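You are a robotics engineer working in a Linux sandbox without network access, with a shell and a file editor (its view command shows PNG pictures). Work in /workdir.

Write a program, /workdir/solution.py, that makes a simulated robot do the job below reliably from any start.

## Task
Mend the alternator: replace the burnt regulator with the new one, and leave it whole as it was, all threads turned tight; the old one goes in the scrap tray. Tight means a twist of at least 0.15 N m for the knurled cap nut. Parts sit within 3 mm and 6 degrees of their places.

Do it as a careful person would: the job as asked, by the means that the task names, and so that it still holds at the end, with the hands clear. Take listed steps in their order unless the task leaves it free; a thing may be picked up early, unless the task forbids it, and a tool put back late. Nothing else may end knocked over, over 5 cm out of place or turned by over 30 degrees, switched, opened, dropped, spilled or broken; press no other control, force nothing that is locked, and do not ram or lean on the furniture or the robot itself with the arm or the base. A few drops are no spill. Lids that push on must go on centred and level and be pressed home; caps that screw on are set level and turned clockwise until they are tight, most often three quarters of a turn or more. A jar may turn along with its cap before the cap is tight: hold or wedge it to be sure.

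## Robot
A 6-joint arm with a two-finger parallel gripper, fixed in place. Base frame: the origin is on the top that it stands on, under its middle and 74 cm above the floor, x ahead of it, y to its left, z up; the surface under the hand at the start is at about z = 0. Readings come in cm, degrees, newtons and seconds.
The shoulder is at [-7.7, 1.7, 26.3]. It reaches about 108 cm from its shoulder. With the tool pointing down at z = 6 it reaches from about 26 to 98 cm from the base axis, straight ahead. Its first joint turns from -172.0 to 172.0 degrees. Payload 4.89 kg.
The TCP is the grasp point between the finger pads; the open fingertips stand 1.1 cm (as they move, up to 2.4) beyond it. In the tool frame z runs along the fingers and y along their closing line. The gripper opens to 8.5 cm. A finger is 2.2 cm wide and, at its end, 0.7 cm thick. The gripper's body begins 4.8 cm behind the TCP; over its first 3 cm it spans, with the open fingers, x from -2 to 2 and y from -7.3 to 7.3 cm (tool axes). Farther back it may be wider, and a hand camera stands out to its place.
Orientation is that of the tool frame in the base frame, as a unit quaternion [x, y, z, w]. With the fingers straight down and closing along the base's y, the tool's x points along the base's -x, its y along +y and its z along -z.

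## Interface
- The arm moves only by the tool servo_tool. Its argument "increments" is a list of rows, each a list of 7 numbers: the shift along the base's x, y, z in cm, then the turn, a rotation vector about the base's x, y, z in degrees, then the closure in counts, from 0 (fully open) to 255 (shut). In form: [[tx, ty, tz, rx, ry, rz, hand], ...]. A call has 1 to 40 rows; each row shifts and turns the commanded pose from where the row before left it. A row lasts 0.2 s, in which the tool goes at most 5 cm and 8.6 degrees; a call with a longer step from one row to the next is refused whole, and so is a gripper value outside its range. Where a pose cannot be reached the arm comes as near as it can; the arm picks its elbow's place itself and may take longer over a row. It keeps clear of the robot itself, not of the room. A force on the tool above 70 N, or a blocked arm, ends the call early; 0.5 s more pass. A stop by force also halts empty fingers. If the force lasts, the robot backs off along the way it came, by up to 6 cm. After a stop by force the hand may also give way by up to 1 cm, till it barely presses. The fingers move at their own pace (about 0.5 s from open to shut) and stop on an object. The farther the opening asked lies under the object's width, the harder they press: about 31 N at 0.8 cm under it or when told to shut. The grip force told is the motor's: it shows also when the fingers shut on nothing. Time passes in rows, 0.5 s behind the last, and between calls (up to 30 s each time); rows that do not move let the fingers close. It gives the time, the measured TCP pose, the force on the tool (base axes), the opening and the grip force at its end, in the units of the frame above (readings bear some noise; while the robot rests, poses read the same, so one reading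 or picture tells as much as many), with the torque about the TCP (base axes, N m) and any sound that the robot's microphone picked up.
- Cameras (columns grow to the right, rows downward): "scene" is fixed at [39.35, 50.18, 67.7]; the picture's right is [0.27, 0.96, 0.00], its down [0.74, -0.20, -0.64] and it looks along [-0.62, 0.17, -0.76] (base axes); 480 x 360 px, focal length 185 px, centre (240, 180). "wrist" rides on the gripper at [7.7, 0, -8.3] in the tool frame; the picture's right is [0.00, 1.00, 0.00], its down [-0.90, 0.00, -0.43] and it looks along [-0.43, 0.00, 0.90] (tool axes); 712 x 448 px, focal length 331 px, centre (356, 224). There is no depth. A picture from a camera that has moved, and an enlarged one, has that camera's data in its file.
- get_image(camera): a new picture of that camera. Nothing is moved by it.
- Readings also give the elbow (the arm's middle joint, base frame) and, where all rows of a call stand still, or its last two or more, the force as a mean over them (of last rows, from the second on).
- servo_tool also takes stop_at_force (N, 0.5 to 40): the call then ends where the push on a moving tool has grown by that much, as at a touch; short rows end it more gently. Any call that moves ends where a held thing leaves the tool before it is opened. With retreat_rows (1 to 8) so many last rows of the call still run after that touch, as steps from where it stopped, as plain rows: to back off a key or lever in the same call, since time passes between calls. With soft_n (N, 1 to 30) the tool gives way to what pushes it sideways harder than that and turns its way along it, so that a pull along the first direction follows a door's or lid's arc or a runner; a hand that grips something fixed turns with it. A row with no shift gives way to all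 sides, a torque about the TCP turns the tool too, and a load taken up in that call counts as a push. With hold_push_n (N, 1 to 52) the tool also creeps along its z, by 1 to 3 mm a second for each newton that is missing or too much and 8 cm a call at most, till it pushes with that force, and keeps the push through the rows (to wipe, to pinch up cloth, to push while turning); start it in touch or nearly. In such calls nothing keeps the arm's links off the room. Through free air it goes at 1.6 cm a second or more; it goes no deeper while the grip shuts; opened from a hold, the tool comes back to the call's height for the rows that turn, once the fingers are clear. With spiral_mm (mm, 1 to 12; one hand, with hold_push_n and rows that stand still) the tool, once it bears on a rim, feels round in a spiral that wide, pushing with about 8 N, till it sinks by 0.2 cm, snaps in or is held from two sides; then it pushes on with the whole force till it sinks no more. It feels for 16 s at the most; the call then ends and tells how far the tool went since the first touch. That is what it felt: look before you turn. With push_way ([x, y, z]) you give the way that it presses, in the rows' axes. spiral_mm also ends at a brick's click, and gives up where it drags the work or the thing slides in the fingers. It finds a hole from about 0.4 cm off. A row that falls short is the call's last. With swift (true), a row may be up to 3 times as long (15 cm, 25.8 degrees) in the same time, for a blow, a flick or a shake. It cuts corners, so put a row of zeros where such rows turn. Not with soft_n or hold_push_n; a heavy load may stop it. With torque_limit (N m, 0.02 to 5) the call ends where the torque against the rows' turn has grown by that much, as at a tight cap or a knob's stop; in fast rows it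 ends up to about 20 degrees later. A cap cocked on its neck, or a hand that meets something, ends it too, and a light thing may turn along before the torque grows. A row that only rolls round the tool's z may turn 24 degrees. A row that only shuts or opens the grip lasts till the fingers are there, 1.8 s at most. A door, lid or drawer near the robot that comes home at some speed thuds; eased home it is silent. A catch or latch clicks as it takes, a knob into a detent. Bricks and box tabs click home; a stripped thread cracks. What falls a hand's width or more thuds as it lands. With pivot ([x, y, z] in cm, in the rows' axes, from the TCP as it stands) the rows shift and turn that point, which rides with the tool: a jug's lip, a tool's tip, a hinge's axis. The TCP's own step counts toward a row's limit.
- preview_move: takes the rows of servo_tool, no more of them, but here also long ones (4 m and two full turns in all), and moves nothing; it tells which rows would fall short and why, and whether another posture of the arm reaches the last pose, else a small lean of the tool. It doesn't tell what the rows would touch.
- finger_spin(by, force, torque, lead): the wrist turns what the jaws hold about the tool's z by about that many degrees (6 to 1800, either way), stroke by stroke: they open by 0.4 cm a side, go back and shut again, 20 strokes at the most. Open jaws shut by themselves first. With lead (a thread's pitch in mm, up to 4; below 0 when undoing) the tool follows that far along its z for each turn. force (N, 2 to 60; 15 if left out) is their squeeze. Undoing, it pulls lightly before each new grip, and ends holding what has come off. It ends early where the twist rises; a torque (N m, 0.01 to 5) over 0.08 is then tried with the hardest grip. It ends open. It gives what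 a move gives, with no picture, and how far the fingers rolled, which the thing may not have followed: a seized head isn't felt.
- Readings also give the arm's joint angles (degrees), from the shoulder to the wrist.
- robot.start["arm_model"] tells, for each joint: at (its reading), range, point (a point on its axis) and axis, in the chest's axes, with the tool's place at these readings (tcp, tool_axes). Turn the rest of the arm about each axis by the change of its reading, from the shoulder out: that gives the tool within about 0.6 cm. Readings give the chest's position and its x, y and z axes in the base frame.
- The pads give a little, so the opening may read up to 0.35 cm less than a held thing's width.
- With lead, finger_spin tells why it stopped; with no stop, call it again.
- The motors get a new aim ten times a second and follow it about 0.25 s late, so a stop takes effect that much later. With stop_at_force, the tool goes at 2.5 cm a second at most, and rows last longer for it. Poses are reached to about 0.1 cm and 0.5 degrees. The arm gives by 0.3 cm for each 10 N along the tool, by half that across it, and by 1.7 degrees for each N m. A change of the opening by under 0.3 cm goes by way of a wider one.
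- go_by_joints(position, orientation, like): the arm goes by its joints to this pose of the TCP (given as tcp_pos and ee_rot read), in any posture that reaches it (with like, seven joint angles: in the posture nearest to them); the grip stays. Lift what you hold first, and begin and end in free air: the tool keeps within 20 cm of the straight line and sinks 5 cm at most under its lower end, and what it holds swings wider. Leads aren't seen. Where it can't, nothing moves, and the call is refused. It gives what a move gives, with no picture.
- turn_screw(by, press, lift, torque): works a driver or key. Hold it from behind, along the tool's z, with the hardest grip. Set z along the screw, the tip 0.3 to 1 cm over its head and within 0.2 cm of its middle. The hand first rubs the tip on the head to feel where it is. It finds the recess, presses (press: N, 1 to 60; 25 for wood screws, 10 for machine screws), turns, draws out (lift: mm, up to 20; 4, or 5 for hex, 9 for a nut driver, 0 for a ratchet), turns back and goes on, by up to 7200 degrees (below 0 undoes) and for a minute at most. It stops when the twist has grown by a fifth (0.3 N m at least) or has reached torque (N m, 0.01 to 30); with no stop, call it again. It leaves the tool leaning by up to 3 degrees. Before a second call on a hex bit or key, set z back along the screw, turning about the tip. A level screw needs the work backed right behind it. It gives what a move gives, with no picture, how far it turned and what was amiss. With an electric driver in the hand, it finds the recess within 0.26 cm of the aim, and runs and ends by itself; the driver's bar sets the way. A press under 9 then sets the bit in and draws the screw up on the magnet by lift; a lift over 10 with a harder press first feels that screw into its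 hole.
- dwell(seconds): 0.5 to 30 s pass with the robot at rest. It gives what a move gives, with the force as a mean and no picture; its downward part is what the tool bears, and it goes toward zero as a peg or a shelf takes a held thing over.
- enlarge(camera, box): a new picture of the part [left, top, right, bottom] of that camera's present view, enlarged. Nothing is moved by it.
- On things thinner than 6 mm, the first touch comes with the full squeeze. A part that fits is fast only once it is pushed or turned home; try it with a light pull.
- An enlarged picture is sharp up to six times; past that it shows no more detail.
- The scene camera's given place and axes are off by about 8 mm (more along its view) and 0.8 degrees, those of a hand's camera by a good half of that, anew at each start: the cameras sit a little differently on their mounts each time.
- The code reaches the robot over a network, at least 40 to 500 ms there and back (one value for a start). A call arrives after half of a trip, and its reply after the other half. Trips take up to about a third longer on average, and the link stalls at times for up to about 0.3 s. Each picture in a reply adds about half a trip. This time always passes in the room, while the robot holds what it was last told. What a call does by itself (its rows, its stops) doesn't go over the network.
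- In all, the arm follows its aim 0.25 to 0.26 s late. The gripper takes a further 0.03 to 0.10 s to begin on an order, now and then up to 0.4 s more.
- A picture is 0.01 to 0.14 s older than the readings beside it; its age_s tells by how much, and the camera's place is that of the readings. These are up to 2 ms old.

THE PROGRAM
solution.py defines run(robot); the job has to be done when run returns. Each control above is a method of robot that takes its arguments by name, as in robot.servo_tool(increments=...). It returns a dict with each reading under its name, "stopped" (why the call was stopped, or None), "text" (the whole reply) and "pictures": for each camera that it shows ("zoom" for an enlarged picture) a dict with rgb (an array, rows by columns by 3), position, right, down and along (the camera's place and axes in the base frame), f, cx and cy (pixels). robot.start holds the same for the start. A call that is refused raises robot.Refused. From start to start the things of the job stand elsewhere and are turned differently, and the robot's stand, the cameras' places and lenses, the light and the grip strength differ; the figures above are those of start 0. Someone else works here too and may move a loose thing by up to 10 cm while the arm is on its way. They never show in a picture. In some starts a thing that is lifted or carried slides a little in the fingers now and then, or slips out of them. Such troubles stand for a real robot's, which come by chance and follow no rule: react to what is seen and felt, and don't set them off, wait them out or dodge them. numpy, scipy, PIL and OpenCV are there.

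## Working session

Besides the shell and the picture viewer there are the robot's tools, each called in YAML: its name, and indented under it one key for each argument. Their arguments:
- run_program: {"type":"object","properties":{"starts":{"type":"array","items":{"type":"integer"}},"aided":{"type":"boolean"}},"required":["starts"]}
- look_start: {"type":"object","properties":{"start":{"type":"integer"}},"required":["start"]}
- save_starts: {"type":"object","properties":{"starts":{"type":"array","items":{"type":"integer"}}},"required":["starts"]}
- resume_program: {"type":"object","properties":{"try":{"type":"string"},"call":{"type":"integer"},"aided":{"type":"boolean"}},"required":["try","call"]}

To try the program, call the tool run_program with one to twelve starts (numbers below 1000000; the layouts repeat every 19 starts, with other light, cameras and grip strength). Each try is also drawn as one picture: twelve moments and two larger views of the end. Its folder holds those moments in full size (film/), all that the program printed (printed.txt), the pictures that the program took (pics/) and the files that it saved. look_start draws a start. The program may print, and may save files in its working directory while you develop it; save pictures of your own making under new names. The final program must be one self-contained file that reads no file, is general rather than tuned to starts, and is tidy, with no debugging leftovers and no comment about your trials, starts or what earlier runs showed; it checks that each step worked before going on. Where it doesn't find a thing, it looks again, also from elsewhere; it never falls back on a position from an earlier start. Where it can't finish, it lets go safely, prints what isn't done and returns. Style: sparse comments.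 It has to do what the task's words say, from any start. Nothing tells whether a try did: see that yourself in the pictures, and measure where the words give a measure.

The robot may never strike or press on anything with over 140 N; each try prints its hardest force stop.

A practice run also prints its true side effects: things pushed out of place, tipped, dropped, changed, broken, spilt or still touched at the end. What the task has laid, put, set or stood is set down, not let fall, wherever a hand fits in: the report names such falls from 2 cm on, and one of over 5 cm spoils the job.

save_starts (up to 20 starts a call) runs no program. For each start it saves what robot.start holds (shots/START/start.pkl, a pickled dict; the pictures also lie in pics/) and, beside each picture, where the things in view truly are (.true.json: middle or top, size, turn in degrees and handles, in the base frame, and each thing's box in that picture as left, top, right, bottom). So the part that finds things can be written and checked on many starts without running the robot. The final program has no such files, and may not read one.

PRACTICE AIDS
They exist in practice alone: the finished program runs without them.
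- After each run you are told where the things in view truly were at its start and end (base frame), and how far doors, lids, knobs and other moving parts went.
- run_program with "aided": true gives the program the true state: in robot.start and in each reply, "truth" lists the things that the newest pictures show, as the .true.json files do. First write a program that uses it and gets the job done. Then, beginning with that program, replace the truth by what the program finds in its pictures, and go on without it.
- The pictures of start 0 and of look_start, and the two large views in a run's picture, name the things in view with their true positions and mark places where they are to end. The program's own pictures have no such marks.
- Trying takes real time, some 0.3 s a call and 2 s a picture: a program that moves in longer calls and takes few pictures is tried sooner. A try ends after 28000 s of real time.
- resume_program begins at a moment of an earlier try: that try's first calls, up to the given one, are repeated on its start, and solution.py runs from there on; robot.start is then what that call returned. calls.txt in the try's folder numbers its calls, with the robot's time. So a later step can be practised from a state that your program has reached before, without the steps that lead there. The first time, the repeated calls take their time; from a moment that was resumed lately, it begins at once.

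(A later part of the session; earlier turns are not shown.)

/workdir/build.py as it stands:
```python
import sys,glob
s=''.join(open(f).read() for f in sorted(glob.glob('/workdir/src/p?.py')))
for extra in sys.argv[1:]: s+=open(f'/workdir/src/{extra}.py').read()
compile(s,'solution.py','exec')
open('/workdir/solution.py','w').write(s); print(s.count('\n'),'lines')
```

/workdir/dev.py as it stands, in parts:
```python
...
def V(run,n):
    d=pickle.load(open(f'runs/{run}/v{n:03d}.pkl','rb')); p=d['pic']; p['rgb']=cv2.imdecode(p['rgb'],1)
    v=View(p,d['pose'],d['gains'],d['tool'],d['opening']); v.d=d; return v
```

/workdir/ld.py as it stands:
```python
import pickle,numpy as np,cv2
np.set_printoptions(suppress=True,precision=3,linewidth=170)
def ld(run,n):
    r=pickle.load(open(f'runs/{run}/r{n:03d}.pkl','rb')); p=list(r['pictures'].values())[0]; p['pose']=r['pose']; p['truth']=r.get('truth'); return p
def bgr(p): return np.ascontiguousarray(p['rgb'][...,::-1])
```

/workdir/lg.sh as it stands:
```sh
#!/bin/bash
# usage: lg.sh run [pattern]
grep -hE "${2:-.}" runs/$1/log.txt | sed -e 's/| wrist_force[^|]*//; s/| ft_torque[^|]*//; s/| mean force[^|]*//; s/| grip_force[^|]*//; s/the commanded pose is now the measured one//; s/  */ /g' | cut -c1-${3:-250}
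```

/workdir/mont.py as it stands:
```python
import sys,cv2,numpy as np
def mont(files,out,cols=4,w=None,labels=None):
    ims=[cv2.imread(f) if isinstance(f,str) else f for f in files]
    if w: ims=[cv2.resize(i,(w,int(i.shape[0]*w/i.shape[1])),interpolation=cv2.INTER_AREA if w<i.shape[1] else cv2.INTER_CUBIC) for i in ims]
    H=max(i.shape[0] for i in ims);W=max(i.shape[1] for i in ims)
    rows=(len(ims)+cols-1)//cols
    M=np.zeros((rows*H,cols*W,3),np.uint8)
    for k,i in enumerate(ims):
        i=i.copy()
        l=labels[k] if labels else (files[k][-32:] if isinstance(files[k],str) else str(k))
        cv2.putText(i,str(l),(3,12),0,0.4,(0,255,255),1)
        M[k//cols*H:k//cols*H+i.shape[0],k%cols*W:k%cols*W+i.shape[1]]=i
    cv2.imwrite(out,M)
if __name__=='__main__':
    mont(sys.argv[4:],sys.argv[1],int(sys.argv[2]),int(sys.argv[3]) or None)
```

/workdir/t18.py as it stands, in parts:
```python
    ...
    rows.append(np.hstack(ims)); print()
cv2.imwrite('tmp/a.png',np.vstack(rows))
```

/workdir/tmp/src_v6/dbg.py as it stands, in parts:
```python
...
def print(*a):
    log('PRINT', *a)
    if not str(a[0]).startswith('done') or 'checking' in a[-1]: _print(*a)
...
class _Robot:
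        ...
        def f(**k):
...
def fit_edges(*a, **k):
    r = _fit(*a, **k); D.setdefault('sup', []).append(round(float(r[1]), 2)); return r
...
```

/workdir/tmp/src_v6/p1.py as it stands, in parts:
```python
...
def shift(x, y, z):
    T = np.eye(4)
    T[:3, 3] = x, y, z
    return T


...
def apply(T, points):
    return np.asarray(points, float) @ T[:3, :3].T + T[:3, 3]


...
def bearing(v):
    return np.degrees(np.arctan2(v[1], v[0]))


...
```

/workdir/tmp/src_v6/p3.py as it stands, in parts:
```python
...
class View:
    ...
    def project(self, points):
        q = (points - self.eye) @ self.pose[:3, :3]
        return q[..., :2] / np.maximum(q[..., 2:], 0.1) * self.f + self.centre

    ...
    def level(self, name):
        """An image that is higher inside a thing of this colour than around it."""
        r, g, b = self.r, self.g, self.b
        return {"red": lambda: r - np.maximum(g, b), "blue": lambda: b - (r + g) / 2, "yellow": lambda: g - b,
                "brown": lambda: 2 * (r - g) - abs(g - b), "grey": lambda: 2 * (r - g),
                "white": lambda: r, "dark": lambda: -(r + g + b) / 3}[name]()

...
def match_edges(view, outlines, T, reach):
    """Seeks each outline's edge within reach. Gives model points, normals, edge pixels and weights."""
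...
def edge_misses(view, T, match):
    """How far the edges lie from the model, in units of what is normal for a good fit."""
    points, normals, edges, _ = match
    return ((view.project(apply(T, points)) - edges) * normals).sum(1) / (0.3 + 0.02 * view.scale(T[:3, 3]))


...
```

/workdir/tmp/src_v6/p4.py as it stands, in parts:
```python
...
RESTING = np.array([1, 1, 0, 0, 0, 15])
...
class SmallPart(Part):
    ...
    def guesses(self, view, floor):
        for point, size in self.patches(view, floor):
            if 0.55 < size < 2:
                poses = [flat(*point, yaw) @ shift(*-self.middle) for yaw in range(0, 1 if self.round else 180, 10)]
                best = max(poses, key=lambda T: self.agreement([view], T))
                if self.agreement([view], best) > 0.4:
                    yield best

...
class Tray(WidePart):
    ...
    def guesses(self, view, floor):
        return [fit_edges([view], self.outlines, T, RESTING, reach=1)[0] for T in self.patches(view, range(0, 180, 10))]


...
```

run_program:
  starts: [1002,1003,1004,1005,1007,1009,1011,1013,1014,1015,1016,1018]
  aided: true

```text
start 1002: the program ran to its end; ended at 2053 s after 932 calls; force stops 0; side effects: alt burnt was dropped, not set down; picture: runs/031_start1002/film.png
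truly, at the start (base frame, cm): regulator middle [61.7, -36.5, 1.1], turned -156.0 degrees; alternator cover middle [37.0, -21.5, 13.7], turned 0.0 degrees; knurled cap nut middle [32.8, -21.5, 14.9], turned 0.0 degrees; knurled cap nut middle [41.2, -21.5, 14.9], turned 0.0 degrees; alt scrap top [60.3, -13.7, 0.4], turned -4.0 degrees; scrap tray middle [60.3, -13.7, 1.4], turned -4.0 degrees; leaflet middle [60.0, 10.3, 13.3], turned 1.0 degrees
truly, at the end (base frame, cm): regulator middle [42.6, -26.7, 1.7], turned -41.0 degrees; alternator cover middle [43.8, -40.3, 2.7], turned -91.0 degrees; knurled cap nut middle [31.5, -36.6, 0.8], turned 55.0 degrees; knurled cap nut middle [51.9, -29.7, 0.8], turned -158.0 degrees; burnt regulator middle [60.5, -13.8, 2.6], turned -95.0 degrees; alt scrap top [60.5, -13.5, 0.4], turned -5.0 degrees; scrap tray middle [60.5, -13.5, 1.4], turned -5.0 degrees; leaflet middle [60.0, 10.3, 13.3], turned 1.0 degrees
a part slipped out of the fingers; looking again
a part slipped out of the fingers; looking again
a part slipped out of the fingers; looking again
a part slipped out of the fingers; looking again
a part slipped out of the fingers; looking again
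a part slipped out of the fingers; looking again
a part slipped out of the fingers; looking again
the arm has no way to where the new regulator is or goes; looking again
the arm has no way to where the new regulator is or goes; looking again
the arm has no way to where the new regulator is or goes; looking again
the arm has no way to where the new regulator is or goes; looking again
the arm has no way to where the new regulator is or goes; looking again
the arm has no way to where the new regulator is or goes; looking again
the arm has no way to where the new regulator is or goes; looking again
the arm has no way to where the new regulator is or goes; looking again
the arm has no way to where the new regulator is or goes; looking again
the arm has no way to where the new regulator is or goes; looking again
the arm has no way to where the new regulator is or goes; looking again
the arm has no way to where the new regulator is or goes; looking again
the arm has no way to where the new regulator is or goes; looking again
the arm has no way to where the new regulator is or goes; looking again
stopped: the new regulator could not be brought to its place
not done: fitting the new regulator, fitting the cover, tightening the cap nuts, checking the scrap tray

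start 1003: the program ran to its end; ended at 1223 s after 563 calls; force stops 0; side effects: none; picture: runs/031_start1003/film.png
truly, at the start (base frame, cm): regulator middle [19.1, 61.1, 1.1], turned -20.0 degrees; alternator cover middle [11.5, 47.0, 13.7], turned 90.0 degrees; knurled cap nut middle [11.5, 42.8, 14.9], turned 90.0 degrees; knurled cap nut middle [11.5, 51.2, 14.9], turned 90.0 degrees; alt scrap top [8.0, 65.3, 0.4], turned 64.0 degrees
truly, at the end (base frame, cm): regulator middle [18.4, 61.5, 1.1], turned -31.0 degrees; alternator cover middle [31.3, 63.7, 2.7], turned 29.0 degrees; knurled cap nut middle [-3.5, 41.5, 0.8], turned -5.0 degrees; knurled cap nut middle [26.5, 52.7, 0.8], turned 175.0 degrees; burnt regulator middle [14.0, 48.6, 13.2], turned 111.0 degrees; alt scrap top [8.0, 65.3, 0.4], turned 64.0 degrees; scrap tray middle [8.0, 65.3, 1.4], turned 64.0 degrees
a part slipped out of the fingers; looking again
a part slipped out of the fingers; looking again
a part slipped out of the fingers; looking again
a part slipped out of the fingers; looking again
the arm has no way to where the burnt regulator is or goes; looking again
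the arm has no way to where the burnt regulator is or goes; looking again
the arm has no way to where the burnt regulator is or goes; looking again
the arm has no way to where the burnt regulator is or goes; looking again
the arm has no way to where the burnt regulator is or goes; looking again
the arm has no way to where the burnt regulator is or goes; looking again
the arm has no way to where the burnt regulator is or goes; looking again
the arm has no way to where the burnt regulator is or goes; looking again
the arm has no way to where the burnt regulator is or goes; looking again
the arm has no way to where the burnt regulator is or goes; looking again
the arm has no way to where the burnt regulator is or goes; looking again
the arm has no way to where the burnt regulator is or goes; looking again
the arm has no way to where the burnt regulator is or goes; looking again
the arm has no way to where the burnt regulator is or goes; looking again
the arm has no way to where the burnt regulator is or goes; looking again
stopped: the burnt regulator could not be brought to its place
not done: putting the burnt regulator in the scrap tray, fitting the new regulator, fitting the cover, tightening the cap nuts, checking the scrap tray

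start 1004: the program ran to its end; ended at 1182 s after 790 calls; force stops 0; side effects: alt cover on the floor; picture: runs/031_start1004/film.png
truly, at the start (base frame, cm): regulator middle [18.0, -63.8, 1.1], turned -141.0 degrees; alternator cover middle [23.5, -52.0, 13.7], turned -90.0 degrees; knurled cap nut middle [23.5, -47.8, 14.9], turned -90.0 degrees; knurled cap nut middle [23.5, -56.2, 14.9], turned -90.0 degrees; alt scrap top [7.7, -73.2, 0.4], turned -79.0 degrees; scrap tray middle [7.7, -73.2, 1.4], turned -79.0 degrees
truly, at the end (base frame, cm): regulator middle [18.0, -63.8, 1.1], turned -141.0 degrees; knurled cap nut middle [26.3, -36.0, 0.8], turned -26.0 degrees; knurled cap nut middle [35.7, -31.0, 0.8], turned -79.0 degrees; burnt regulator middle [20.9, -52.0, 12.1], turned -90.0 degrees; alt scrap top [7.7, -73.2, 0.4], turned -79.0 degrees; work gloves middle [64.4, -36.1, 1.3], turned -98.0 degrees; leaflet middle [45.4, -77.1, 13.3], turned -92.0 degrees
a part slipped out of the fingers; looking again
the fingers met something on their way to the cap nut; looking again
the fingers met something on their way to the cap nut; looking again
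a part slipped out of the fingers; looking again
the arm was stopped on its way; looking again
the fingers met something on their way to the cap nut; looking again
the arm was stopped on its way; looking again
a part slipped out of the fingers; looking again
stopped: the cover is nowhere to be seen
not done: taking off the cover, putting the burnt regulator in the scrap tray, fitting the new regulator, fitting the cover, tightening the cap nuts, checking the scrap tray

start 1005: the program ran to its end; ended at 630 s after 241 calls; force stops 0; side effects: alt nut1 on the floor; picture: runs/031_start1005/film.png
truly, at the start (base frame, cm): regulator middle [30.7, 60.5, 1.1], turned -30.0 degrees; alternator cover middle [16.5, 52.0, 13.7], turned 90.0 degrees; knurled cap nut middle [16.5, 47.8, 14.9], turned 90.0 degrees; knurled cap nut middle [16.5, 56.2, 14.9], turned 90.0 degrees; alt scrap top [16.1, 76.2, 0.4], turned 6.0 degrees; leaflet middle [-14.4, 76.5, 13.3], turned 82.0 degrees
truly, at the end (base frame, cm): regulator middle [30.7, 60.6, 1.1], turned -30.0 degrees; alternator cover middle [16.5, 52.0, 13.7], turned 90.0 degrees; knurled cap nut middle [27.9, 38.2, 0.8], turned -139.0 degrees; alt scrap top [16.1, 76.2, 0.4], turned 6.0 degrees; work gloves middle [-24.4, 36.2, 1.3], turned 82.0 degrees; leaflet middle [-14.4, 76.5, 13.3], turned 82.0 degrees
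a part slipped out of the fingers; looking again
a part slipped out of the fingers; looking again
stopped: the cap nut is nowhere to be seen
not done: taking off the cap nuts, taking off the cover, putting the burnt regulator in the scrap tray, fitting the new regulator, fitting the cover, tightening the cap nuts, checking the scrap tray

start 1007: the program ran to its end; ended at 2157 s after 3334 calls; force stops 0; side effects: none; picture: runs/031_start1007/film.png
truly, at the start (base frame, cm): regulator middle [32.4, 59.9, 1.1], turned 71.0 degrees; alternator cover middle [21.5, 52.0, 13.7], turned 90.0 degrees; knurled cap nut middle [21.5, 47.8, 14.9], turned 90.0 degrees; knurled cap nut middle [21.5, 56.2, 14.9], turned 90.0 degrees; alt scrap top [23.9, 83.6, 0.4], turned 69.0 degrees; work gloves middle [-19.4, 36.2, 1.3], turned 82.0 degrees
truly, at the end (base frame, cm): regulator middle [32.4, 59.9, 1.1], turned 71.0 degrees; alternator cover middle [33.5, 32.5, 2.0], turned 103.0 degrees; knurled cap nut middle [24.2, 36.2, 0.8], turned 102.0 degrees; knurled cap nut middle [37.5, 51.9, 0.8], turned -167.0 degrees; burnt regulator middle [24.1, 52.0, 12.1], turned 90.0 degrees; alt scrap top [23.9, 83.6, 0.4], turned 69.0 degrees
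a part slipped out of the fingers; looking again
the fingers met something on their way to the cap nut; looking again
the fingers met something on their way to the cap nut; looking again
the fingers met something on their way to the cap nut; looking again
a part slipped out of the fingers; looking again
a part slipped out of the fingers; looking again
a part slipped out of the fingers; looking again
the cover met something before it was down; looking again
there is no free place for the cover; looking again
there is no free place for the cover; looking again
there is no free place for the cover; looking again
there is no free place for the cover; looking again
there is no free place for the cover; looking again
there is no free place for the cover; looking again
there is no free place for the cover; looking again
the arm was stopped on its way; looking again
there is no free place for the cover; looking again
stopped: the cover could not be brought to its place
not done: taking off the cover, putting the burnt regulator in the scrap tray, fitting the new regulator, fitting the cover, tightening the cap nuts, checking the scrap tray

start 1009: the program ran to its end; ended at 1617 s after 1045 calls; force stops 0; side effects: alt nut0 on the floor; picture: runs/031_start1009/film.png
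truly, at the start (base frame, cm): regulator middle [8.4, 68.4, 1.1], turned 48.0 degrees; alternator cover middle [16.5, 52.0, 13.7], turned 90.0 degrees; knurled cap nut middle [16.5, 47.8, 14.9], turned 90.0 degrees; knurled cap nut middle [16.5, 56.2, 14.9], turned 90.0 degrees; alt scrap top [20.0, 75.8, 0.4], turned 157.0 degrees
truly, at the end (base frame, cm): alternator cover middle [16.5, 52.0, 13.7], turned 89.0 degrees; knurled cap nut middle [31.8, 64.8, 0.8], turned -122.0 degrees; burnt regulator middle [19.7, 75.9, 1.5], turned 125.0 degrees; alt scrap top [20.1, 76.1, 0.4], turned 155.0 degrees; leaflet middle [-14.9, 81.9, 13.3], turned 93.0 degrees
a part slipped out of the fingers; looking again
the arm has no way to where the cap nut is or goes; looking again
a part slipped out of the fingers; looking again
a part slipped out of the fingers; looking again
a part slipped out of the fingers; looking again
a part slipped out of the fingers; looking again
a part slipped out of the fingers; looking again
a part slipped out of the fingers; looking again
a part slipped out of the fingers; looking again
a part slipped out of the fingers; looking again
a part slipped out of the fingers; looking again
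stopped: the cap nut is nowhere to be seen
not done: tightening the cap nuts, checking the scrap tray

start 1011: the program ran to its end; ended at 1238 s after 700 calls; force stops 0; side effects: none; picture: runs/031_start1011/film.png
truly, at the start (base frame, cm): regulator middle [26.7, -65.2, 1.1], turned -154.0 degrees; alternator cover middle [23.5, -52.0, 13.7], turned -90.0 degrees; alt scrap top [13.6, -81.2, 0.4], turned -78.0 degrees; jerry can middle [67.0, -6.0, 13.5], turned -86.0 degrees
truly, at the end (base frame, cm): regulator middle [22.2, -53.6, 12.6], turned -72.0 degrees; alternator cover middle [42.6, -41.0, 2.7], turned -62.0 degrees; knurled cap nut middle [38.3, -26.0, 0.8], turned 11.0 degrees; knurled cap nut middle [10.7, -67.4, 0.8], turned 94.0 degrees; burnt regulator middle [13.9, -81.3, 1.5], turned 72.0 degrees; alt scrap top [13.6, -81.2, 0.4], turned -78.0 degrees; scrap tray middle [13.6, -81.2, 1.4], turned -78.0 degrees; leaflet middle [53.2, -79.2, 13.3], turned -96.0 degrees
a part slipped out of the fingers; looking again
a part slipped out of the fingers; looking again
a part slipped out of the fingers; looking again
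a part slipped out of the fingers; looking again
a part slipped out of the fingers; looking again
a part slipped out of the fingers; looking again
a part slipped out of the fingers; looking again
the arm has no way to where the new regulator is or goes; looking again
the arm has no way to where the new regulator is or goes; looking again
the arm has no way to where the new regulator is or goes; looking again
the arm has no way to where the new regulator is or goes; looking again
the arm has no way to where the new regulator is or goes; looking again
the arm has no way to where the new regulator is or goes; looking again
the arm has no way to where the new regulator is or goes; looking again
the arm has no way to where the new regulator is or goes; looking again
the arm has no way to where the new regulator is or goes; looking again
the arm has no way to where the new regulator is or goes; looking again
the arm has no way to where the new regulator is or goes; looking again
the arm has no way to where the new regulator is or goes; looking again
the arm has no way to where the new regulator is or goes; looking again
the arm has no way to where the new regulator is or goes; looking again
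the arm has no way to where the new regulator is or goes; looking again
stopped: the new regulator could not be brought to its place
not done: fitting the new regulator, fitting the cover, tightening the cap nuts, checking the scrap tray

start 1013: the program ran to its end; ended at 612 s after 200 calls; force stops 0; side effects: alt nut1 on the floor; picture: runs/031_start1013/film.png
truly, at the start (base frame, cm): regulator middle [50.1, -27.5, 1.1], turned -144.0 degrees; alternator cover middle [37.0, -21.5, 13.7], turned 0.0 degrees; knurled cap nut middle [32.8, -21.5, 14.9], turned 0.0 degrees; knurled cap nut middle [41.2, -21.5, 14.9], turned 0.0 degrees; alt scrap top [56.6, -15.8, 0.4], turned -33.0 degrees; leaflet middle [59.5, 12.6, 13.3], turned 6.0 degrees; scrap tray middle [56.6, -15.8, 1.4], turned -33.0 degrees
truly, at the end (base frame, cm): regulator middle [50.1, -27.5, 1.1], turned -144.0 degrees; alternator cover middle [37.0, -21.5, 13.7], turned 0.0 degrees; knurled cap nut middle [31.5, -36.6, 0.8], turned 58.0 degrees; alt scrap top [56.6, -15.8, 0.4], turned -33.0 degrees; leaflet middle [59.5, 12.6, 13.3], turned 6.0 degrees; work gloves middle [21.2, 19.4, 1.3], turned -8.0 degrees
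a part slipped out of the fingers; looking again
a part slipped out of the fingers; looking again
stopped: the cap nut is nowhere to be seen
not done: taking off the cap nuts, taking off the cover, putting the burnt regulator in the scrap tray, fitting the new regulator, fitting the cover, tightening the cap nuts, checking the scrap tray

start 1014: the program ran to its end; ended at 1758 s after 757 calls; force stops 0; side effects: alt burnt was dropped, not set down; picture: runs/031_start1014/film.png
truly, at the start (base frame, cm): regulator middle [64.4, -34.0, 1.1], turned -32.0 degrees; alternator cover middle [53.4, -20.2, 13.7], turned -45.0 degrees; knurled cap nut middle [50.4, -17.2, 14.9], turned -45.0 degrees; knurled cap nut middle [56.4, -23.1, 14.9], turned -45.0 degrees; alt scrap top [60.3, -46.5, 0.4], turned -98.0 degrees
truly, at the end (base frame, cm): regulator middle [64.4, -34.0, 1.1], turned -32.0 degrees; alternator cover middle [59.1, 1.0, 2.7], turned 60.0 degrees; knurled cap nut middle [46.7, 4.9, 0.8], turned -105.0 degrees; knurled cap nut middle [46.5, -34.8, 0.8], turned -78.0 degrees; burnt regulator middle [56.6, -24.3, 1.7], turned -74.0 degrees; alt scrap top [60.3, -46.5, 0.4], turned -98.0 degrees; scrap tray middle [60.3, -46.5, 1.4], turned -98.0 degrees; leaflet middle [88.1, -19.7, 13.3], turned -64.0 degrees
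a part slipped out of the fingers; looking again
a part slipped out of the fingers; looking again
a part slipped out of the fingers; looking again
a part slipped out of the fingers; looking again
a part slipped out of the fingers; looking again
the arm has no way to where the burnt regulator is or goes; looking again
the arm has no way to where the burnt regulator is or goes; looking again
the arm has no way to where the burnt regulator is or goes; looking again
the arm has no way to where the burnt regulator is or goes; looking again
the arm has no way to where the burnt regulator is or goes; looking again
the arm has no way to where the burnt regulator is or goes; looking again
the arm has no way to where the burnt regulator is or goes; looking again
the arm has no way to where the burnt regulator is or goes; looking again
the arm has no way to where the burnt regulator is or goes; looking again
the arm has no way to where the burnt regulator is or goes; looking again
the arm has no way to where the burnt regulator is or goes; looking again
the arm has no way to where the burnt regulator is or goes; looking again
the arm has no way to where the burnt regulator is or goes; looking again
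the arm has no way to where the burnt regulator is or goes; looking again
the arm has no way to where the burnt regulator is or goes; looking again
stopped: the burnt regulator could not be brought to its place
not done: putting the burnt regulator in the scrap tray, fitting the new regulator, fitting the cover, tightening the cap nuts, checking the scrap tray

start 1015: the program ran to its end; ended at 1401 s after 738 calls; force stops 0; side effects: none; picture: runs/031_start1015/film.png
truly, at the start (base frame, cm): regulator middle [38.7, -21.8, 1.1], turned 19.0 degrees; alternator cover middle [52.0, -16.5, 13.7], turned 0.0 degrees; knurled cap nut middle [47.8, -16.5, 14.9], turned 0.0 degrees; knurled cap nut middle [56.2, -16.5, 14.9], turned 0.0 degrees; alt scrap top [76.4, -20.3, 0.4], turned 24.0 degrees; leaflet middle [75.1, 9.9, 13.3], turned 0.0 degrees; work gloves middle [36.2, 24.4, 1.3], turned -8.0 degrees
truly, at the end (base frame, cm): regulator middle [38.7, -21.8, 1.1], turned 19.0 degrees; alternator cover middle [70.0, -6.1, 5.4], turned -120.0 degrees; knurled cap nut middle [46.0, -33.4, 0.8], turned -161.0 degrees; knurled cap nut middle [57.4, -31.6, 0.8], turned 107.0 degrees; burnt regulator middle [52.0, -19.1, 12.1], turned 0.0 degrees; alt scrap top [76.6, -20.2, 0.4], turned 25.0 degrees; leaflet middle [75.1, 9.9, 13.3], turned 0.0 degrees; scrap tray middle [76.6, -20.2, 1.4], turned 25.0 degrees
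a part slipped out of the fingers; looking again
a part slipped out of the fingers; looking again
a part slipped out of the fingers; looking again
the arm was stopped on its way; looking again
the arm was stopped on its way; looking again
the arm has no way to where the cover is or goes; looking again
the arm has no way to where the cover is or goes; looking again
the arm has no way to where the cover is or goes; looking again
the arm has no way to where the cover is or goes; looking again
the arm has no way to where the cover is or goes; looking again
the arm has no way to where the cover is or goes; looking again
the arm has no way to where the cover is or goes; looking again
the arm has no way to where the cover is or goes; looking again
the arm has no way to where the cover is or goes; looking again
the arm has no way to where the cover is or goes; looking again
the arm has no way to where the cover is or goes; looking again
stopped: the cover could not be brought to its place
not done: taking off the cover, putting the burnt regulator in the scrap tray, fitting the new regulator, fitting the cover, tightening the cap nuts, checking the scrap tray

start 1016: the program ran to its end; ended at 2859 s after 1891 calls; force stops 0; side effects: alt cover was dropped, not set down; picture: runs/031_start1016/film.png
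truly, at the start (base frame, cm): regulator middle [17.3, 65.7, 1.1], turned 160.0 degrees; alternator cover middle [11.5, 52.0, 13.7], turned 90.0 degrees; knurled cap nut middle [11.5, 47.8, 14.9], turned 90.0 degrees; knurled cap nut middle [11.5, 56.2, 14.9], turned 90.0 degrees; alt scrap top [14.3, 81.4, 0.4], turned 79.0 degrees
truly, at the end (base frame, cm): alternator cover middle [11.6, 52.0, 13.7], turned 90.0 degrees; knurled cap nut middle [11.5, 47.8, 14.9], turned 87.0 degrees; knurled cap nut middle [11.5, 56.2, 14.9], turned 62.0 degrees; burnt regulator middle [14.4, 81.2, 1.5], turned -131.0 degrees; alt scrap top [14.3, 81.4, 0.4], turned 79.0 degrees; scrap tray middle [14.3, 81.4, 1.4], turned 79.0 degrees; leaflet middle [-13.0, 82.4, 13.3], turned 74.0 degrees
a part slipped out of the fingers; looking again
a part slipped out of the fingers; looking again
a part slipped out of the fingers; looking again
a part slipped out of the fingers; looking again
a part slipped out of the fingers; looking again
a part slipped out of the fingers; looking again
a part slipped out of the fingers; looking again
the fingers met something on their way to the new regulator; looking again
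the new regulator met something before it was down; looking again
a part slipped out of the fingers; looking again
the arm was stopped on its way; looking again
the cover met something before it was down; looking again
a part slipped out of the fingers; looking again
a part slipped out of the fingers; looking again
a part slipped out of the fingers; looking again
a part slipped out of the fingers; looking again
done: checking the scrap tray

start 1018: the program ran to its end; ended at 2453 s after 1461 calls; force stops 0; side effects: alt cover was dropped, not set down; picture: runs/031_start1018/film.png
truly, at the start (base frame, cm): regulator middle [53.2, -21.5, 1.1], turned -81.0 degrees; alternator cover middle [37.0, -21.5, 13.7], turned 0.0 degrees; knurled cap nut middle [32.8, -21.5, 14.9], turned 0.0 degrees; knurled cap nut middle [41.2, -21.5, 14.9], turned 0.0 degrees; alt scrap top [68.1, -20.3, 0.4], turned -17.0 degrees; leaflet middle [65.5, 4.9, 13.3], turned -8.0 degrees
truly, at the end (base frame, cm): alternator cover middle [37.0, -21.5, 13.7], turned 1.0 degrees; knurled cap nut middle [31.8, -24.0, 1.7], turned 17.0 degrees; knurled cap nut middle [51.1, -32.5, 0.8], turned 174.0 degrees; burnt regulator middle [68.0, -20.3, 1.6], turned 133.0 degrees; alt scrap top [68.1, -20.3, 0.4], turned -17.0 degrees; scrap tray middle [68.1, -20.3, 1.4], turned -17.0 degrees
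a part slipped out of the fingers; looking again
a part slipped out of the fingers; looking again
the fingers met something on their way to the cap nut; looking again
a part slipped out of the fingers; looking again
a part slipped out of the fingers; looking again
a part slipped out of the fingers; looking again
a part slipped out of the fingers; looking again
a part slipped out of the fingers; looking again
a part slipped out of the fingers; looking again
the fingers met something on their way to the new regulator; looking again
a part slipped out of the fingers; looking again
a part slipped out of the fingers; looking again
a part slipped out of the fingers; looking again
a part slipped out of the fingers; looking again
a part slipped out of the fingers; looking again
the arm has no way to where the cap nut is or goes; looking again
the arm has no way to where the cap nut is or goes; looking again
the arm has no way to where the cap nut is or goes; looking again
the arm has no way to where the cap nut is or goes; looking again
the arm has no way to where the cap nut is or goes; looking again
the arm has no way to where the cap nut is or goes; looking again
the arm has no way to where the cap nut is or goes; looking again
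the arm has no way to where the cap nut is or goes; looking again
the arm has no way to where the cap nut is or goes; looking again
the arm has no way to where the cap nut is or goes; looking again
the arm has no way to where the cap nut is or goes; looking again
the arm has no way to where the cap nut is or goes; looking again
the arm has no way to where the cap nut is or goes; looking again
the arm has no way to where the cap nut is or goes; looking again
the arm has no way to where the cap nut is or goes; looking again
stopped: the cap nut could not be brought to its place
not done: tightening the cap nuts, checking the scrap tray
```

```bash
cd /workdir && grep -l "leant" runs/031*/log.txt; grep -c "out of reach" runs/031*/log.txt | tr '\n' ' '; python3 build.py dbg
```

```text
runs/031_start1004/log.txt
runs/031_start1002/log.txt:0 runs/031_start1003/log.txt:0 runs/031_start1004/log.txt:1 runs/031_start1005/log.txt:0 runs/031_start1007/log.txt:2 runs/031_start1009/log.txt:0 runs/031_start1011/log.txt:0 runs/031_start1013/log.txt:0 runs/031_start1014/log.txt:0 runs/031_start1015/log.txt:2 runs/031_start1016/log.txt:1 runs/031_start1018/log.txt:0 1681 lines
```

run_program:
  starts: [37,41,42,44,48,49,51,57,58,59,62,64]

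```text
start 37: the program ran to its end; ended at 1044 s after 321 calls; force stops 0; side effects: none; picture: runs/032_start37/film.png
truly, at the start (base frame, cm): regulator middle [24.3, 70.3, 1.1], turned -46.0 degrees; alternator cover middle [16.5, 47.0, 13.7], turned 90.0 degrees; knurled cap nut middle [16.5, 42.8, 14.9], turned 90.0 degrees; knurled cap nut middle [16.5, 51.2, 14.9], turned 90.0 degrees; alt scrap top [11.8, 64.7, 0.4], turned -127.0 degrees; scrap tray middle [11.8, 64.7, 1.4], turned -127.0 degrees
truly, at the end (base frame, cm): alternator cover middle [16.6, 47.0, 13.7], turned 90.0 degrees; knurled cap nut middle [16.5, 42.8, 14.9], turned 108.0 degrees; knurled cap nut middle [16.5, 51.2, 14.9], turned -44.0 degrees; burnt regulator middle [11.4, 64.7, 1.5], turned 83.0 degrees; alt scrap top [11.8, 64.7, 0.4], turned -127.0 degrees; scrap tray middle [11.8, 64.7, 1.4], turned -127.0 degrees; leaflet middle [-13.0, 77.2, 13.3], turned 88.0 degrees
done: checking the scrap tray

start 41: the program ran to its end; ended at 1157 s after 330 calls; force stops 0; side effects: none; picture: runs/032_start41/film.png
truly, at the start (base frame, cm): regulator middle [13.2, 61.4, 1.1], turned 52.0 degrees; alternator cover middle [16.5, 47.0, 13.7], turned 90.0 degrees; knurled cap nut middle [16.5, 42.8, 14.9], turned 90.0 degrees; knurled cap nut middle [16.5, 51.2, 14.9], turned 90.0 degrees; alt scrap top [27.4, 73.1, 0.4], turned 59.0 degrees; leaflet middle [-10.9, 79.8, 13.3], turned 79.0 degrees
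truly, at the end (base frame, cm): alternator cover middle [16.5, 46.9, 13.7], turned 90.0 degrees; knurled cap nut middle [16.5, 42.8, 14.9], turned 111.0 degrees; knurled cap nut middle [16.5, 51.2, 14.9], turned 159.0 degrees; burnt regulator middle [27.1, 73.0, 1.5], turned 89.0 degrees; alt scrap top [27.4, 73.1, 0.4], turned 59.0 degrees; scrap tray middle [27.4, 73.1, 1.4], turned 59.0 degrees; leaflet middle [-10.9, 79.8, 13.3], turned 79.0 degrees
done: checking the scrap tray

start 42: the program ran to its end; ended at 8 s after 8 calls; force stops 0; side effects: none; picture: runs/032_start42/film.png
truly, at the start (base frame, cm): regulator middle [26.7, -65.2, 1.1], turned -154.0 degrees; alternator cover middle [23.5, -52.0, 13.7], turned -90.0 degrees; knurled cap nut middle [23.5, -47.8, 14.9], turned -90.0 degrees; knurled cap nut middle [23.5, -56.2, 14.9], turned -90.0 degrees; alt scrap top [13.6, -81.2, 0.4], turned -78.0 degrees
truly, at the end (base frame, cm): regulator middle [26.7, -65.2, 1.1], turned -154.0 degrees; alternator cover middle [23.5, -52.0, 13.7], turned -90.0 degrees; knurled cap nut middle [23.5, -47.8, 14.9], turned -90.0 degrees; knurled cap nut middle [23.5, -56.2, 14.9], turned -90.0 degrees; alt scrap top [13.6, -81.2, 0.4], turned -78.0 degrees
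stopped: the arm was stopped on its way
not done: finding the things, taking off the cap nuts, taking off the cover, putting the burnt regulator in the scrap tray, fitting the new regulator, fitting the cover, tightening the cap nuts, checking the scrap tray

start 44: the program ran to its end; ended at 1104 s after 307 calls; force stops 0; side effects: none; picture: runs/032_start44/film.png
truly, at the start (base frame, cm): regulator middle [50.1, -27.5, 1.1], turned -144.0 degrees; alternator cover middle [37.0, -21.5, 13.7], turned 0.0 degrees; knurled cap nut middle [32.8, -21.5, 14.9], turned 0.0 degrees; knurled cap nut middle [41.2, -21.5, 14.9], turned 0.0 degrees; alt scrap top [56.6, -15.8, 0.4], turned -33.0 degrees; leaflet middle [59.5, 12.6, 13.3], turned 6.0 degrees
truly, at the end (base frame, cm): alternator cover middle [37.0, -21.5, 13.7], turned 0.0 degrees; knurled cap nut middle [32.8, -21.5, 14.9], turned -8.0 degrees; knurled cap nut middle [41.2, -21.5, 14.9], turned 162.0 degrees; burnt regulator middle [56.7, -15.5, 1.5], turned -3.0 degrees; alt scrap top [56.6, -15.8, 0.4], turned -33.0 degrees; scrap tray middle [56.6, -15.8, 1.4], turned -33.0 degrees; leaflet middle [59.5, 12.6, 13.3], turned 6.0 degrees
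done: checking the scrap tray

start 48: the program ran to its end; ended at 1040 s after 312 calls; force stops 0; side effects: none; picture: runs/032_start48/film.png
truly, at the start (base frame, cm): regulator middle [13.5, 72.0, 1.1], turned 152.0 degrees; alternator cover middle [11.5, 47.0, 13.7], turned 90.0 degrees; knurled cap nut middle [11.5, 42.8, 14.9], turned 90.0 degrees; knurled cap nut middle [11.5, 51.2, 14.9], turned 90.0 degrees; alt scrap top [24.3, 69.6, 0.4], turned 82.0 degrees; scrap tray middle [24.3, 69.6, 1.4], turned 82.0 degrees
truly, at the end (base frame, cm): alternator cover middle [11.5, 47.1, 13.7], turned 90.0 degrees; knurled cap nut middle [11.5, 42.8, 14.9], turned 108.0 degrees; knurled cap nut middle [11.5, 51.2, 14.9], turned 64.0 degrees; burnt regulator middle [23.9, 69.5, 1.5], turned 112.0 degrees; alt scrap top [24.3, 69.6, 0.4], turned 82.0 degrees; scrap tray middle [24.3, 69.6, 1.4], turned 82.0 degrees
done: checking the scrap tray

start 49: the program ran to its end; ended at 1170 s after 403 calls; force stops 0; side effects: none; picture: runs/032_start49/film.png
truly, at the start (base frame, cm): regulator middle [53.2, -21.5, 1.1], turned -81.0 degrees; alternator cover middle [37.0, -21.5, 13.7], turned 0.0 degrees; knurled cap nut middle [32.8, -21.5, 14.9], turned 0.0 degrees; knurled cap nut middle [41.2, -21.5, 14.9], turned 0.0 degrees; alt scrap top [68.1, -20.3, 0.4], turned -17.0 degrees
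truly, at the end (base frame, cm): alternator cover middle [37.0, -21.4, 13.7], turned 0.0 degrees; burnt regulator middle [68.0, -19.9, 1.5], turned 13.0 degrees; alt scrap top [68.1, -20.3, 0.4], turned -17.0 degrees; scrap tray middle [68.1, -20.3, 1.4], turned -17.0 degrees; leaflet middle [65.5, 4.9, 13.3], turned -8.0 degrees
a part slipped out of the fingers; looking again
done: checking the scrap tray

start 51: the program ran to its end; ended at 1129 s after 369 calls; force stops 0; side effects: none; picture: runs/032_start51/film.png
truly, at the start (base frame, cm): regulator middle [23.6, 56.6, 1.1], turned -57.0 degrees; alternator cover middle [11.5, 47.0, 13.7], turned 90.0 degrees; knurled cap nut middle [11.5, 42.8, 14.9], turned 90.0 degrees; knurled cap nut middle [11.5, 51.2, 14.9], turned 90.0 degrees; alt scrap top [9.4, 70.6, 0.4], turned 109.0 degrees; leaflet middle [-21.0, 76.1, 13.3], turned 77.0 degrees
truly, at the end (base frame, cm): alternator cover middle [11.5, 47.0, 13.7], turned 90.0 degrees; knurled cap nut middle [11.5, 51.2, 14.9], turned -140.0 degrees; burnt regulator middle [9.1, 70.5, 1.5], turned 79.0 degrees; alt scrap top [9.4, 70.6, 0.4], turned 109.0 degrees; scrap tray middle [9.4, 70.6, 1.4], turned 109.0 degrees; leaflet middle [-21.0, 76.1, 13.3], turned 77.0 degrees
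the burnt regulator does not sit in the fingers as it should; looking again
done: checking the scrap tray

start 57: the program ran to its end; ended at 97 s after 64 calls; force stops 0; side effects: none; picture: runs/032_start57/film.png
truly, at the start (base frame, cm): regulator middle [32.4, 59.9, 1.1], turned 71.0 degrees; alternator cover middle [21.5, 52.0, 13.7], turned 90.0 degrees; knurled cap nut middle [21.5, 47.8, 14.9], turned 90.0 degrees; knurled cap nut middle [21.5, 56.2, 14.9], turned 90.0 degrees; alt scrap top [23.9, 83.6, 0.4], turned 69.0 degrees
truly, at the end (base frame, cm): regulator middle [32.4, 59.9, 1.1], turned 71.0 degrees; alternator cover middle [21.5, 52.0, 13.7], turned 90.0 degrees; knurled cap nut middle [21.5, 47.8, 14.9], turned 90.0 degrees; knurled cap nut middle [21.5, 56.2, 14.9], turned 90.0 degrees; alt scrap top [23.9, 83.6, 0.4], turned 69.0 degrees
stopped: the scrap tray is nowhere to be seen
not done: finding the things, taking off the cap nuts, taking off the cover, putting the burnt regulator in the scrap tray, fitting the new regulator, fitting the cover, tightening the cap nuts, checking the scrap tray

start 58: the program ran to its end; ended at 1078 s after 312 calls; force stops 0; side effects: none; picture: runs/032_start58/film.png
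truly, at the start (base frame, cm): regulator middle [45.2, 34.2, 1.1], turned 27.0 degrees; alternator cover middle [37.8, 21.6, 13.7], turned 45.0 degrees; knurled cap nut middle [34.9, 18.6, 14.9], turned 45.0 degrees; knurled cap nut middle [40.8, 24.5, 14.9], turned 45.0 degrees; alt scrap top [67.1, 33.1, 0.4], turned 55.0 degrees; leaflet middle [36.3, 65.0, 13.3], turned 31.0 degrees; scrap tray middle [67.1, 33.1, 1.4], turned 55.0 degrees
truly, at the end (base frame, cm): alternator cover middle [37.9, 21.6, 13.7], turned 44.0 degrees; knurled cap nut middle [40.8, 24.5, 14.9], turned 168.0 degrees; burnt regulator middle [66.9, 33.4, 1.5], turned 24.0 degrees; alt scrap top [67.1, 33.1, 0.4], turned 55.0 degrees; scrap tray middle [67.1, 33.1, 1.4], turned 55.0 degrees
done: checking the scrap tray

start 59: the program ran to its end; ended at 1123 s after 385 calls; force stops 0; side effects: none; picture: runs/032_start59/film.png
truly, at the start (base frame, cm): regulator middle [8.4, 68.4, 1.1], turned 48.0 degrees; alternator cover middle [16.5, 52.0, 13.7], turned 90.0 degrees; knurled cap nut middle [16.5, 47.8, 14.9], turned 90.0 degrees; knurled cap nut middle [16.5, 56.2, 14.9], turned 90.0 degrees; alt scrap top [20.0, 75.8, 0.4], turned 157.0 degrees
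truly, at the end (base frame, cm): alternator cover middle [16.6, 52.0, 13.7], turned 90.0 degrees; knurled cap nut middle [16.5, 47.8, 14.9], turned 111.0 degrees; knurled cap nut middle [16.5, 56.2, 14.9], turned 153.0 degrees; burnt regulator middle [19.7, 75.7, 1.5], turned 126.0 degrees; alt scrap top [20.0, 75.8, 0.4], turned 157.0 degrees; scrap tray middle [20.0, 75.8, 1.4], turned 157.0 degrees
a part slipped out of the fingers; looking again
a part slipped out of the fingers; looking again
done: checking the scrap tray

start 62: the program ran to its end; ended at 1054 s after 317 calls; force stops 0; side effects: none; picture: runs/032_start62/film.png
truly, at the start (base frame, cm): regulator middle [35.2, 74.8, 1.1], turned -155.0 degrees; alternator cover middle [21.5, 52.0, 13.7], turned 90.0 degrees; knurled cap nut middle [21.5, 47.8, 14.9], turned 90.0 degrees; knurled cap nut middle [21.5, 56.2, 14.9], turned 90.0 degrees; alt scrap top [23.6, 77.2, 0.4], turned 74.0 degrees
truly, at the end (base frame, cm): alternator cover middle [21.4, 52.0, 13.7], turned 90.0 degrees; knurled cap nut middle [21.5, 47.8, 14.9], turned 138.0 degrees; knurled cap nut middle [21.5, 56.2, 14.9], turned -117.0 degrees; burnt regulator middle [23.3, 77.1, 1.5], turned 104.0 degrees; alt scrap top [23.6, 77.2, 0.4], turned 74.0 degrees; scrap tray middle [23.6, 77.2, 1.4], turned 74.0 degrees; leaflet middle [0.3, 78.3, 13.3], turned 90.0 degrees
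done: checking the scrap tray

start 64: the program ran to its end; ended at 1170 s after 358 calls; force stops 0; side effects: none; picture: runs/032_start64/film.png
truly, at the start (base frame, cm): regulator middle [64.4, -34.0, 1.1], turned -32.0 degrees; alternator cover middle [53.4, -20.2, 13.7], turned -45.0 degrees; knurled cap nut middle [50.4, -17.2, 14.9], turned -45.0 degrees; knurled cap nut middle [56.4, -23.1, 14.9], turned -45.0 degrees; alt scrap top [60.3, -46.5, 0.4], turned -98.0 degrees; jerry can middle [51.6, 43.1, 13.5], turned -41.0 degrees; work gloves middle [71.1, 20.0, 1.3], turned -53.0 degrees
truly, at the end (base frame, cm): alternator cover middle [53.4, -20.2, 13.7], turned -46.0 degrees; knurled cap nut middle [50.4, -17.2, 14.9], turned -24.0 degrees; knurled cap nut middle [56.4, -23.1, 14.9], turned 49.0 degrees; burnt regulator middle [60.6, -46.2, 1.5], turned -68.0 degrees; alt scrap top [60.3, -46.5, 0.4], turned -98.0 degrees; scrap tray middle [60.3, -46.5, 1.4], turned -98.0 degrees; leaflet middle [88.1, -19.7, 13.3], turned -64.0 degrees
a part slipped out of the fingers; looking again
done: checking the scrap tray
```

```bash
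cd /workdir && cat runs/032_start42/log.txt | cut -c1-500; cat runs/032_start42/calls.txt; ./lg.sh 032_start57 . 200 | head -40
```

```text
   0.0    preview: row 1, 2, 3, 4 (row 1: the arm would meet the robot's body; short by 12.2 cm and 17.0 degrees; another posture
   0.0    > servo_tool {} tcp_pos: [-22.24, -74.41, 40.83] | wrist_force: [0.5, -0.4, -0.3] | ft_torque: [-0.04, -0.01, 0.02] | gripper_width: 8.51 | grip_force: 0.0 | out of reach, approached as far as the arm can: row 4 (row 4: the arm would meet the robot's body; short by 2.1 cm and 0.0 degrees)
   3.9 PRINT stopped: the arm was stopped on its way
not done: finding the things, taking off the cap nuts, taking off the cover, putting the burnt regulator in the scrap tray, fitting the new regulator, fitting the cover, tightening the cap nuts, checking the scrap tray
   7.4 END cpu 0
1 0.2 s get_image
2 0.5 s get_image
3 0.8 s preview_move
4 2.3 s servo_tool
5 3.9 s servo_tool
6 4.8 s servo_tool
7 6.5 s servo_tool
8 7.4 s servo_tool
 23.1 site [21.54 51.97 0. ] r[ 0. 0. 89.6] mount [ 8.01 0.23 -8.59]
 40.2 site [21.52 51.98 0. ] r[ 0. 0. 90.] mount [ 7.87 0.33 -8.57]
 40.2 v10 sight new regulator True [ 7.85 -11.21 0. ] r[ 0. 0. -18.5] [0.9, 0.82]
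 40.2 v10 sight scrap tray False None [0.29, 0.19, 0.5, 0.31, 0.3, 0.18, 0.5, 0.33]
 40.2 v10 sight scrap tray False None [0.11, 0.51, 0.5, 0.15, 0.52, 0.48]
 40.2 v10 sight scrap tray False None [0.16, 0.48, 0.67, 0.18, 0.48, 0.67]
 40.2 v10 sight scrap tray False None [0.19, 0.12, 0.16, 0.19]
 47.7 v11 sight scrap tray False None [0.73, 0.73]
 55.4 v12 sight scrap tray False None [0.48, 0.48, 0.59, 0.48, 0.48, 0.59]
 58.8 v13 sight scrap tray False None [0.13, 0.51, 0.15, 0.51]
 62.5 v14 sight scrap tray False None [0.5, 0.23, 0.5, 0.22]
 67.3 v15 sight scrap tray False None [0.72, 0.5, 0.72, 0.48]
 71.1 v16 sight scrap tray False None [0.49, 0.49, 0.49, 0.49]
 76.9 v17 sight scrap tray False None [0.23, 0.5, 0.57, 0.49, 0.24, 0.5, 0.57, 0.49]
 81.1 v18 sight scrap tray False None [0.38, 0.2, 0.49, 0.37, 0.2, 0.49]
 84.6 v19 sight scrap tray False None [0.33, 0.41, 0.41, 0.22, 0.49, 0.36, 0.38, 0.39]
 84.6 preview: row 3, 4 (row 3: the arm would meet the robot's body; short by 10.0 cm and 3.0 degrees; another posture of the
 84.6 preview: row 3, 4 (row 3: the arm would meet the robot's body; short by 11.4 cm and 9.0 degrees; another posture of the
 84.6 preview: row 2, 3, 4 (row 2: the arm would meet the robot's body; short by 8.0 cm and 10.0 degrees; another posture of 
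 84.6 preview: row 2, 3, 4 (row 2: the arm would meet the robot's body; short by 7.9 cm and 14.0 degrees; another posture of 
 84.6 preview: row 2, 3, 4 (row 2: the arm would meet the robot's body; short by 7.4 cm and 18.0 degrees; another posture of 
 92.6 v20 sight scrap tray False None []
 92.6 PRINT stopped: the scrap tray is nowhere to be seen
not done: finding the things, taking off the cap nuts, taking off the cover, putting the burnt regulator in the scrap tray, fitting the new regulator, fitting the cover, tightening the cap nuts, check
 96.8 END cpu 6
```

View /workdir/runs/032_start42/film.png

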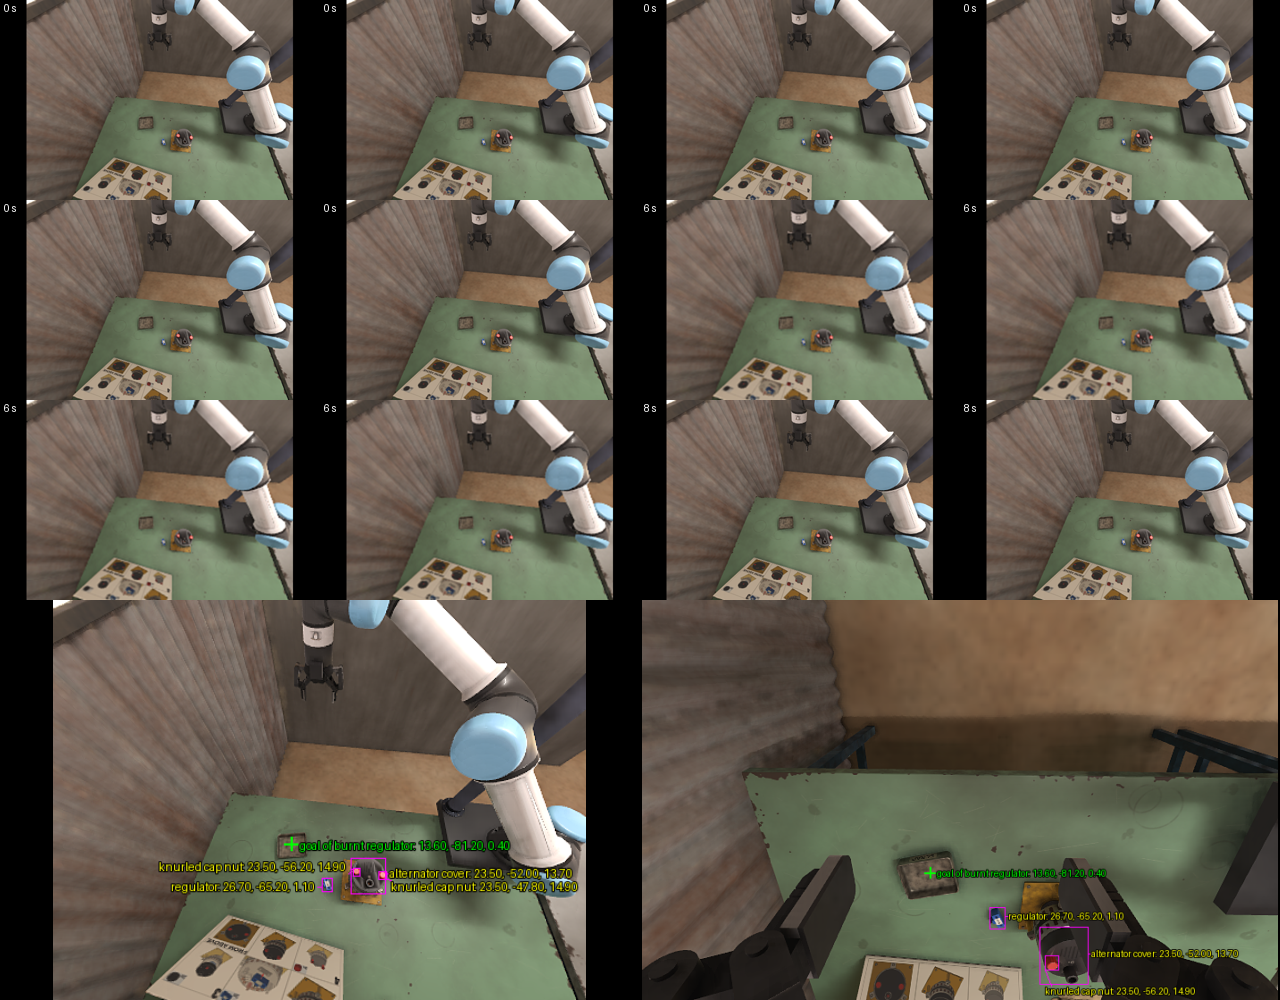

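```bash
cd /workdir && cat dev.py; cat > t19.py <<'E'
from dev import *
import sys
run=sys.argv[1]; t=Tray(); ims=[]
for n in map(int,sys.argv[2:]):
    v=V(run,n); im=np.clip(np.dstack([v.b,v.g,v.r]),0,255).astype(np.uint8).copy()
    fits=[fit_edges([v],t.outlines,T,RESTING,shift(*apply(T,t.middle))) for T in t.guesses(v,None)]
    T,s=max(fits,key=lambda f:f[1]); c=v.project(apply(T,t.middle)); print(n,T[:3,3],bearing(T[:,0]),s)
    M=np.float32([[3,0,240-3*c[0]],[0,3,240-3*c[1]]]); big=cv2.warpAffine(im,M,(480,480)); lev=cv2.warpAffine(np.clip(v.level('grey')*2+128,0,255).astype(np.uint8),M,(480,480)); lev=np.dstack([lev]*3).copy()
    m=match_edges(v,t.outlines,T,0.08); good=(abs(edge_misses(v,T,m))<2.2)&(m[3]>0.2)
    for p,g in zip(v.project(apply(T,m[0])),good): cv2.circle(lev,tuple(np.round(M@np.r_[p,1]).astype(int).tolist()),1,(0,255,0) if g else (0,0,255),-1)
    ims.append(np.vstack([big,lev]))
cv2.imwrite('tmp/a.png',np.hstack(ims))
E
python3 t19.py 032_start57 5 11 15
```

```text
import glob,pickle,types,time
from ld import *
from mont import mont
for _f in sorted(glob.glob('/workdir/src/p?.py')): exec(compile(open(_f).read(),_f,'exec'))
def tool_of(p):
    T=shift(*p['pose']['tcp_pos']); T[:3,:3]=Rotation.from_quat(p['pose']['ee_rot']).as_matrix(); return T
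def eyes_of(s):
    rb=types.SimpleNamespace(start=pickle.load(open(f'shots/{s}/start.pkl','rb')))
    return Eyes(rb,Arm(rb))
def view_of(e,p):
    T=tool_of(p); v=View(p,T@e.mount,e.gains['wrist'],T,p['pose']['gripper_width']); v.p=p; return v
NUTO=[Outline(np.r_[ring(1.06,0),ring(1.06,1.47),ring(0.95,1.6)],'red')]
def truth(p,name):
    return [t for t in p['truth'] if t['name']==name]
def calibrated(s):
    e=eyes_of(s); P=[ld(f'010_start{s}',n) for n in range(1,16)]
    e.gains['wrist']=white_balance(P[0])
    t=truth(P[0],'alternator cover')[0]
    V=[view_of(e,p) for p in P]
    site=e.calibrate(V[:10],flat(*t['centre'][:2],0,t['yaw']),NUTO,[shift(u,0,14.1) for u in (-4.2,4.2)])
    return e,site,[view_of(e,p) for p in P]
def img(v): return np.clip(np.dstack([v.b,v.g,v.r]),0,255).astype(np.uint8)
def rect(v,T,half,res,gain=1):
    a=np.arange(-half,half+1e-6,res); xx,yy=np.meshgrid(a,-a)
    px=v.project(apply(T,np.dstack([xx,yy,0*xx]))).astype(np.float32)
    o=np.clip(cv2.remap(img(v),px[...,0],px[...,1],cv2.INTER_CUBIC)*float(gain),0,255).astype(np.uint8)
    return o
def grid(o,half,res,step=0.5):
    for a in np.arange(-int(half/step),int(half/step)+1)*step:
        for b in np.arange(-int(half/step),int(half/step)+1)*step:
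            cv2.circle(o,(int(round((a+half)/res)),int(round((b+half)/res))),2 if a%1==0 and b%1==0 else 1,(0,255,255) if a or b else (0,0,255),-1)
    return o
def draw(v,outlines,T,im=None,col=(0,255,255),k=1):
    im=cv2.resize(img(v),None,fx=k,fy=k,interpolation=cv2.INTER_CUBIC) if im is None else im
    for o in outlines:
        if o.shows(v,T):
            h=cv2.convexHull(np.round(((v.project(apply(T,o.points))+.5)*k-.5)*16).astype(np.int32)); cv2.polylines(im,[h],True,col,1,cv2.LINE_AA,4)
    return im
def crop(v,im,pts,k=1,m=25,size=400):
    px=(v.project(pts)+.5)*k; c=(px.min(0)+px.max(0))/2; h=np.ptp(px,axis=0).max()/2+m
    s=size/2/h
    return cv2.warpAffine(im,np.array([[s,0,size/2-s*c[0]],[0,s,size/2-s*c[1]]]),(size,size),flags=cv2.INTER_LINEAR)
def V(run,n):
    d=pickle.load(open(f'runs/{run}/v{n:03d}.pkl','rb')); p=d['pic']; p['rgb']=cv2.imdecode(p['rgb'],1)
    v=View(p,d['pose'],d['gains'],d['tool'],d['opening']); v.d=d; return v
5 [24.445 83.425  0.   ] 68.36493385417876 0.719626168224299
11 [24.136 83.428  0.   ] 68.674005770977 0.6176470588235294
15 [ 3.428 68.042  0.   ] 9.030372640656346 0.7446808510638298
```

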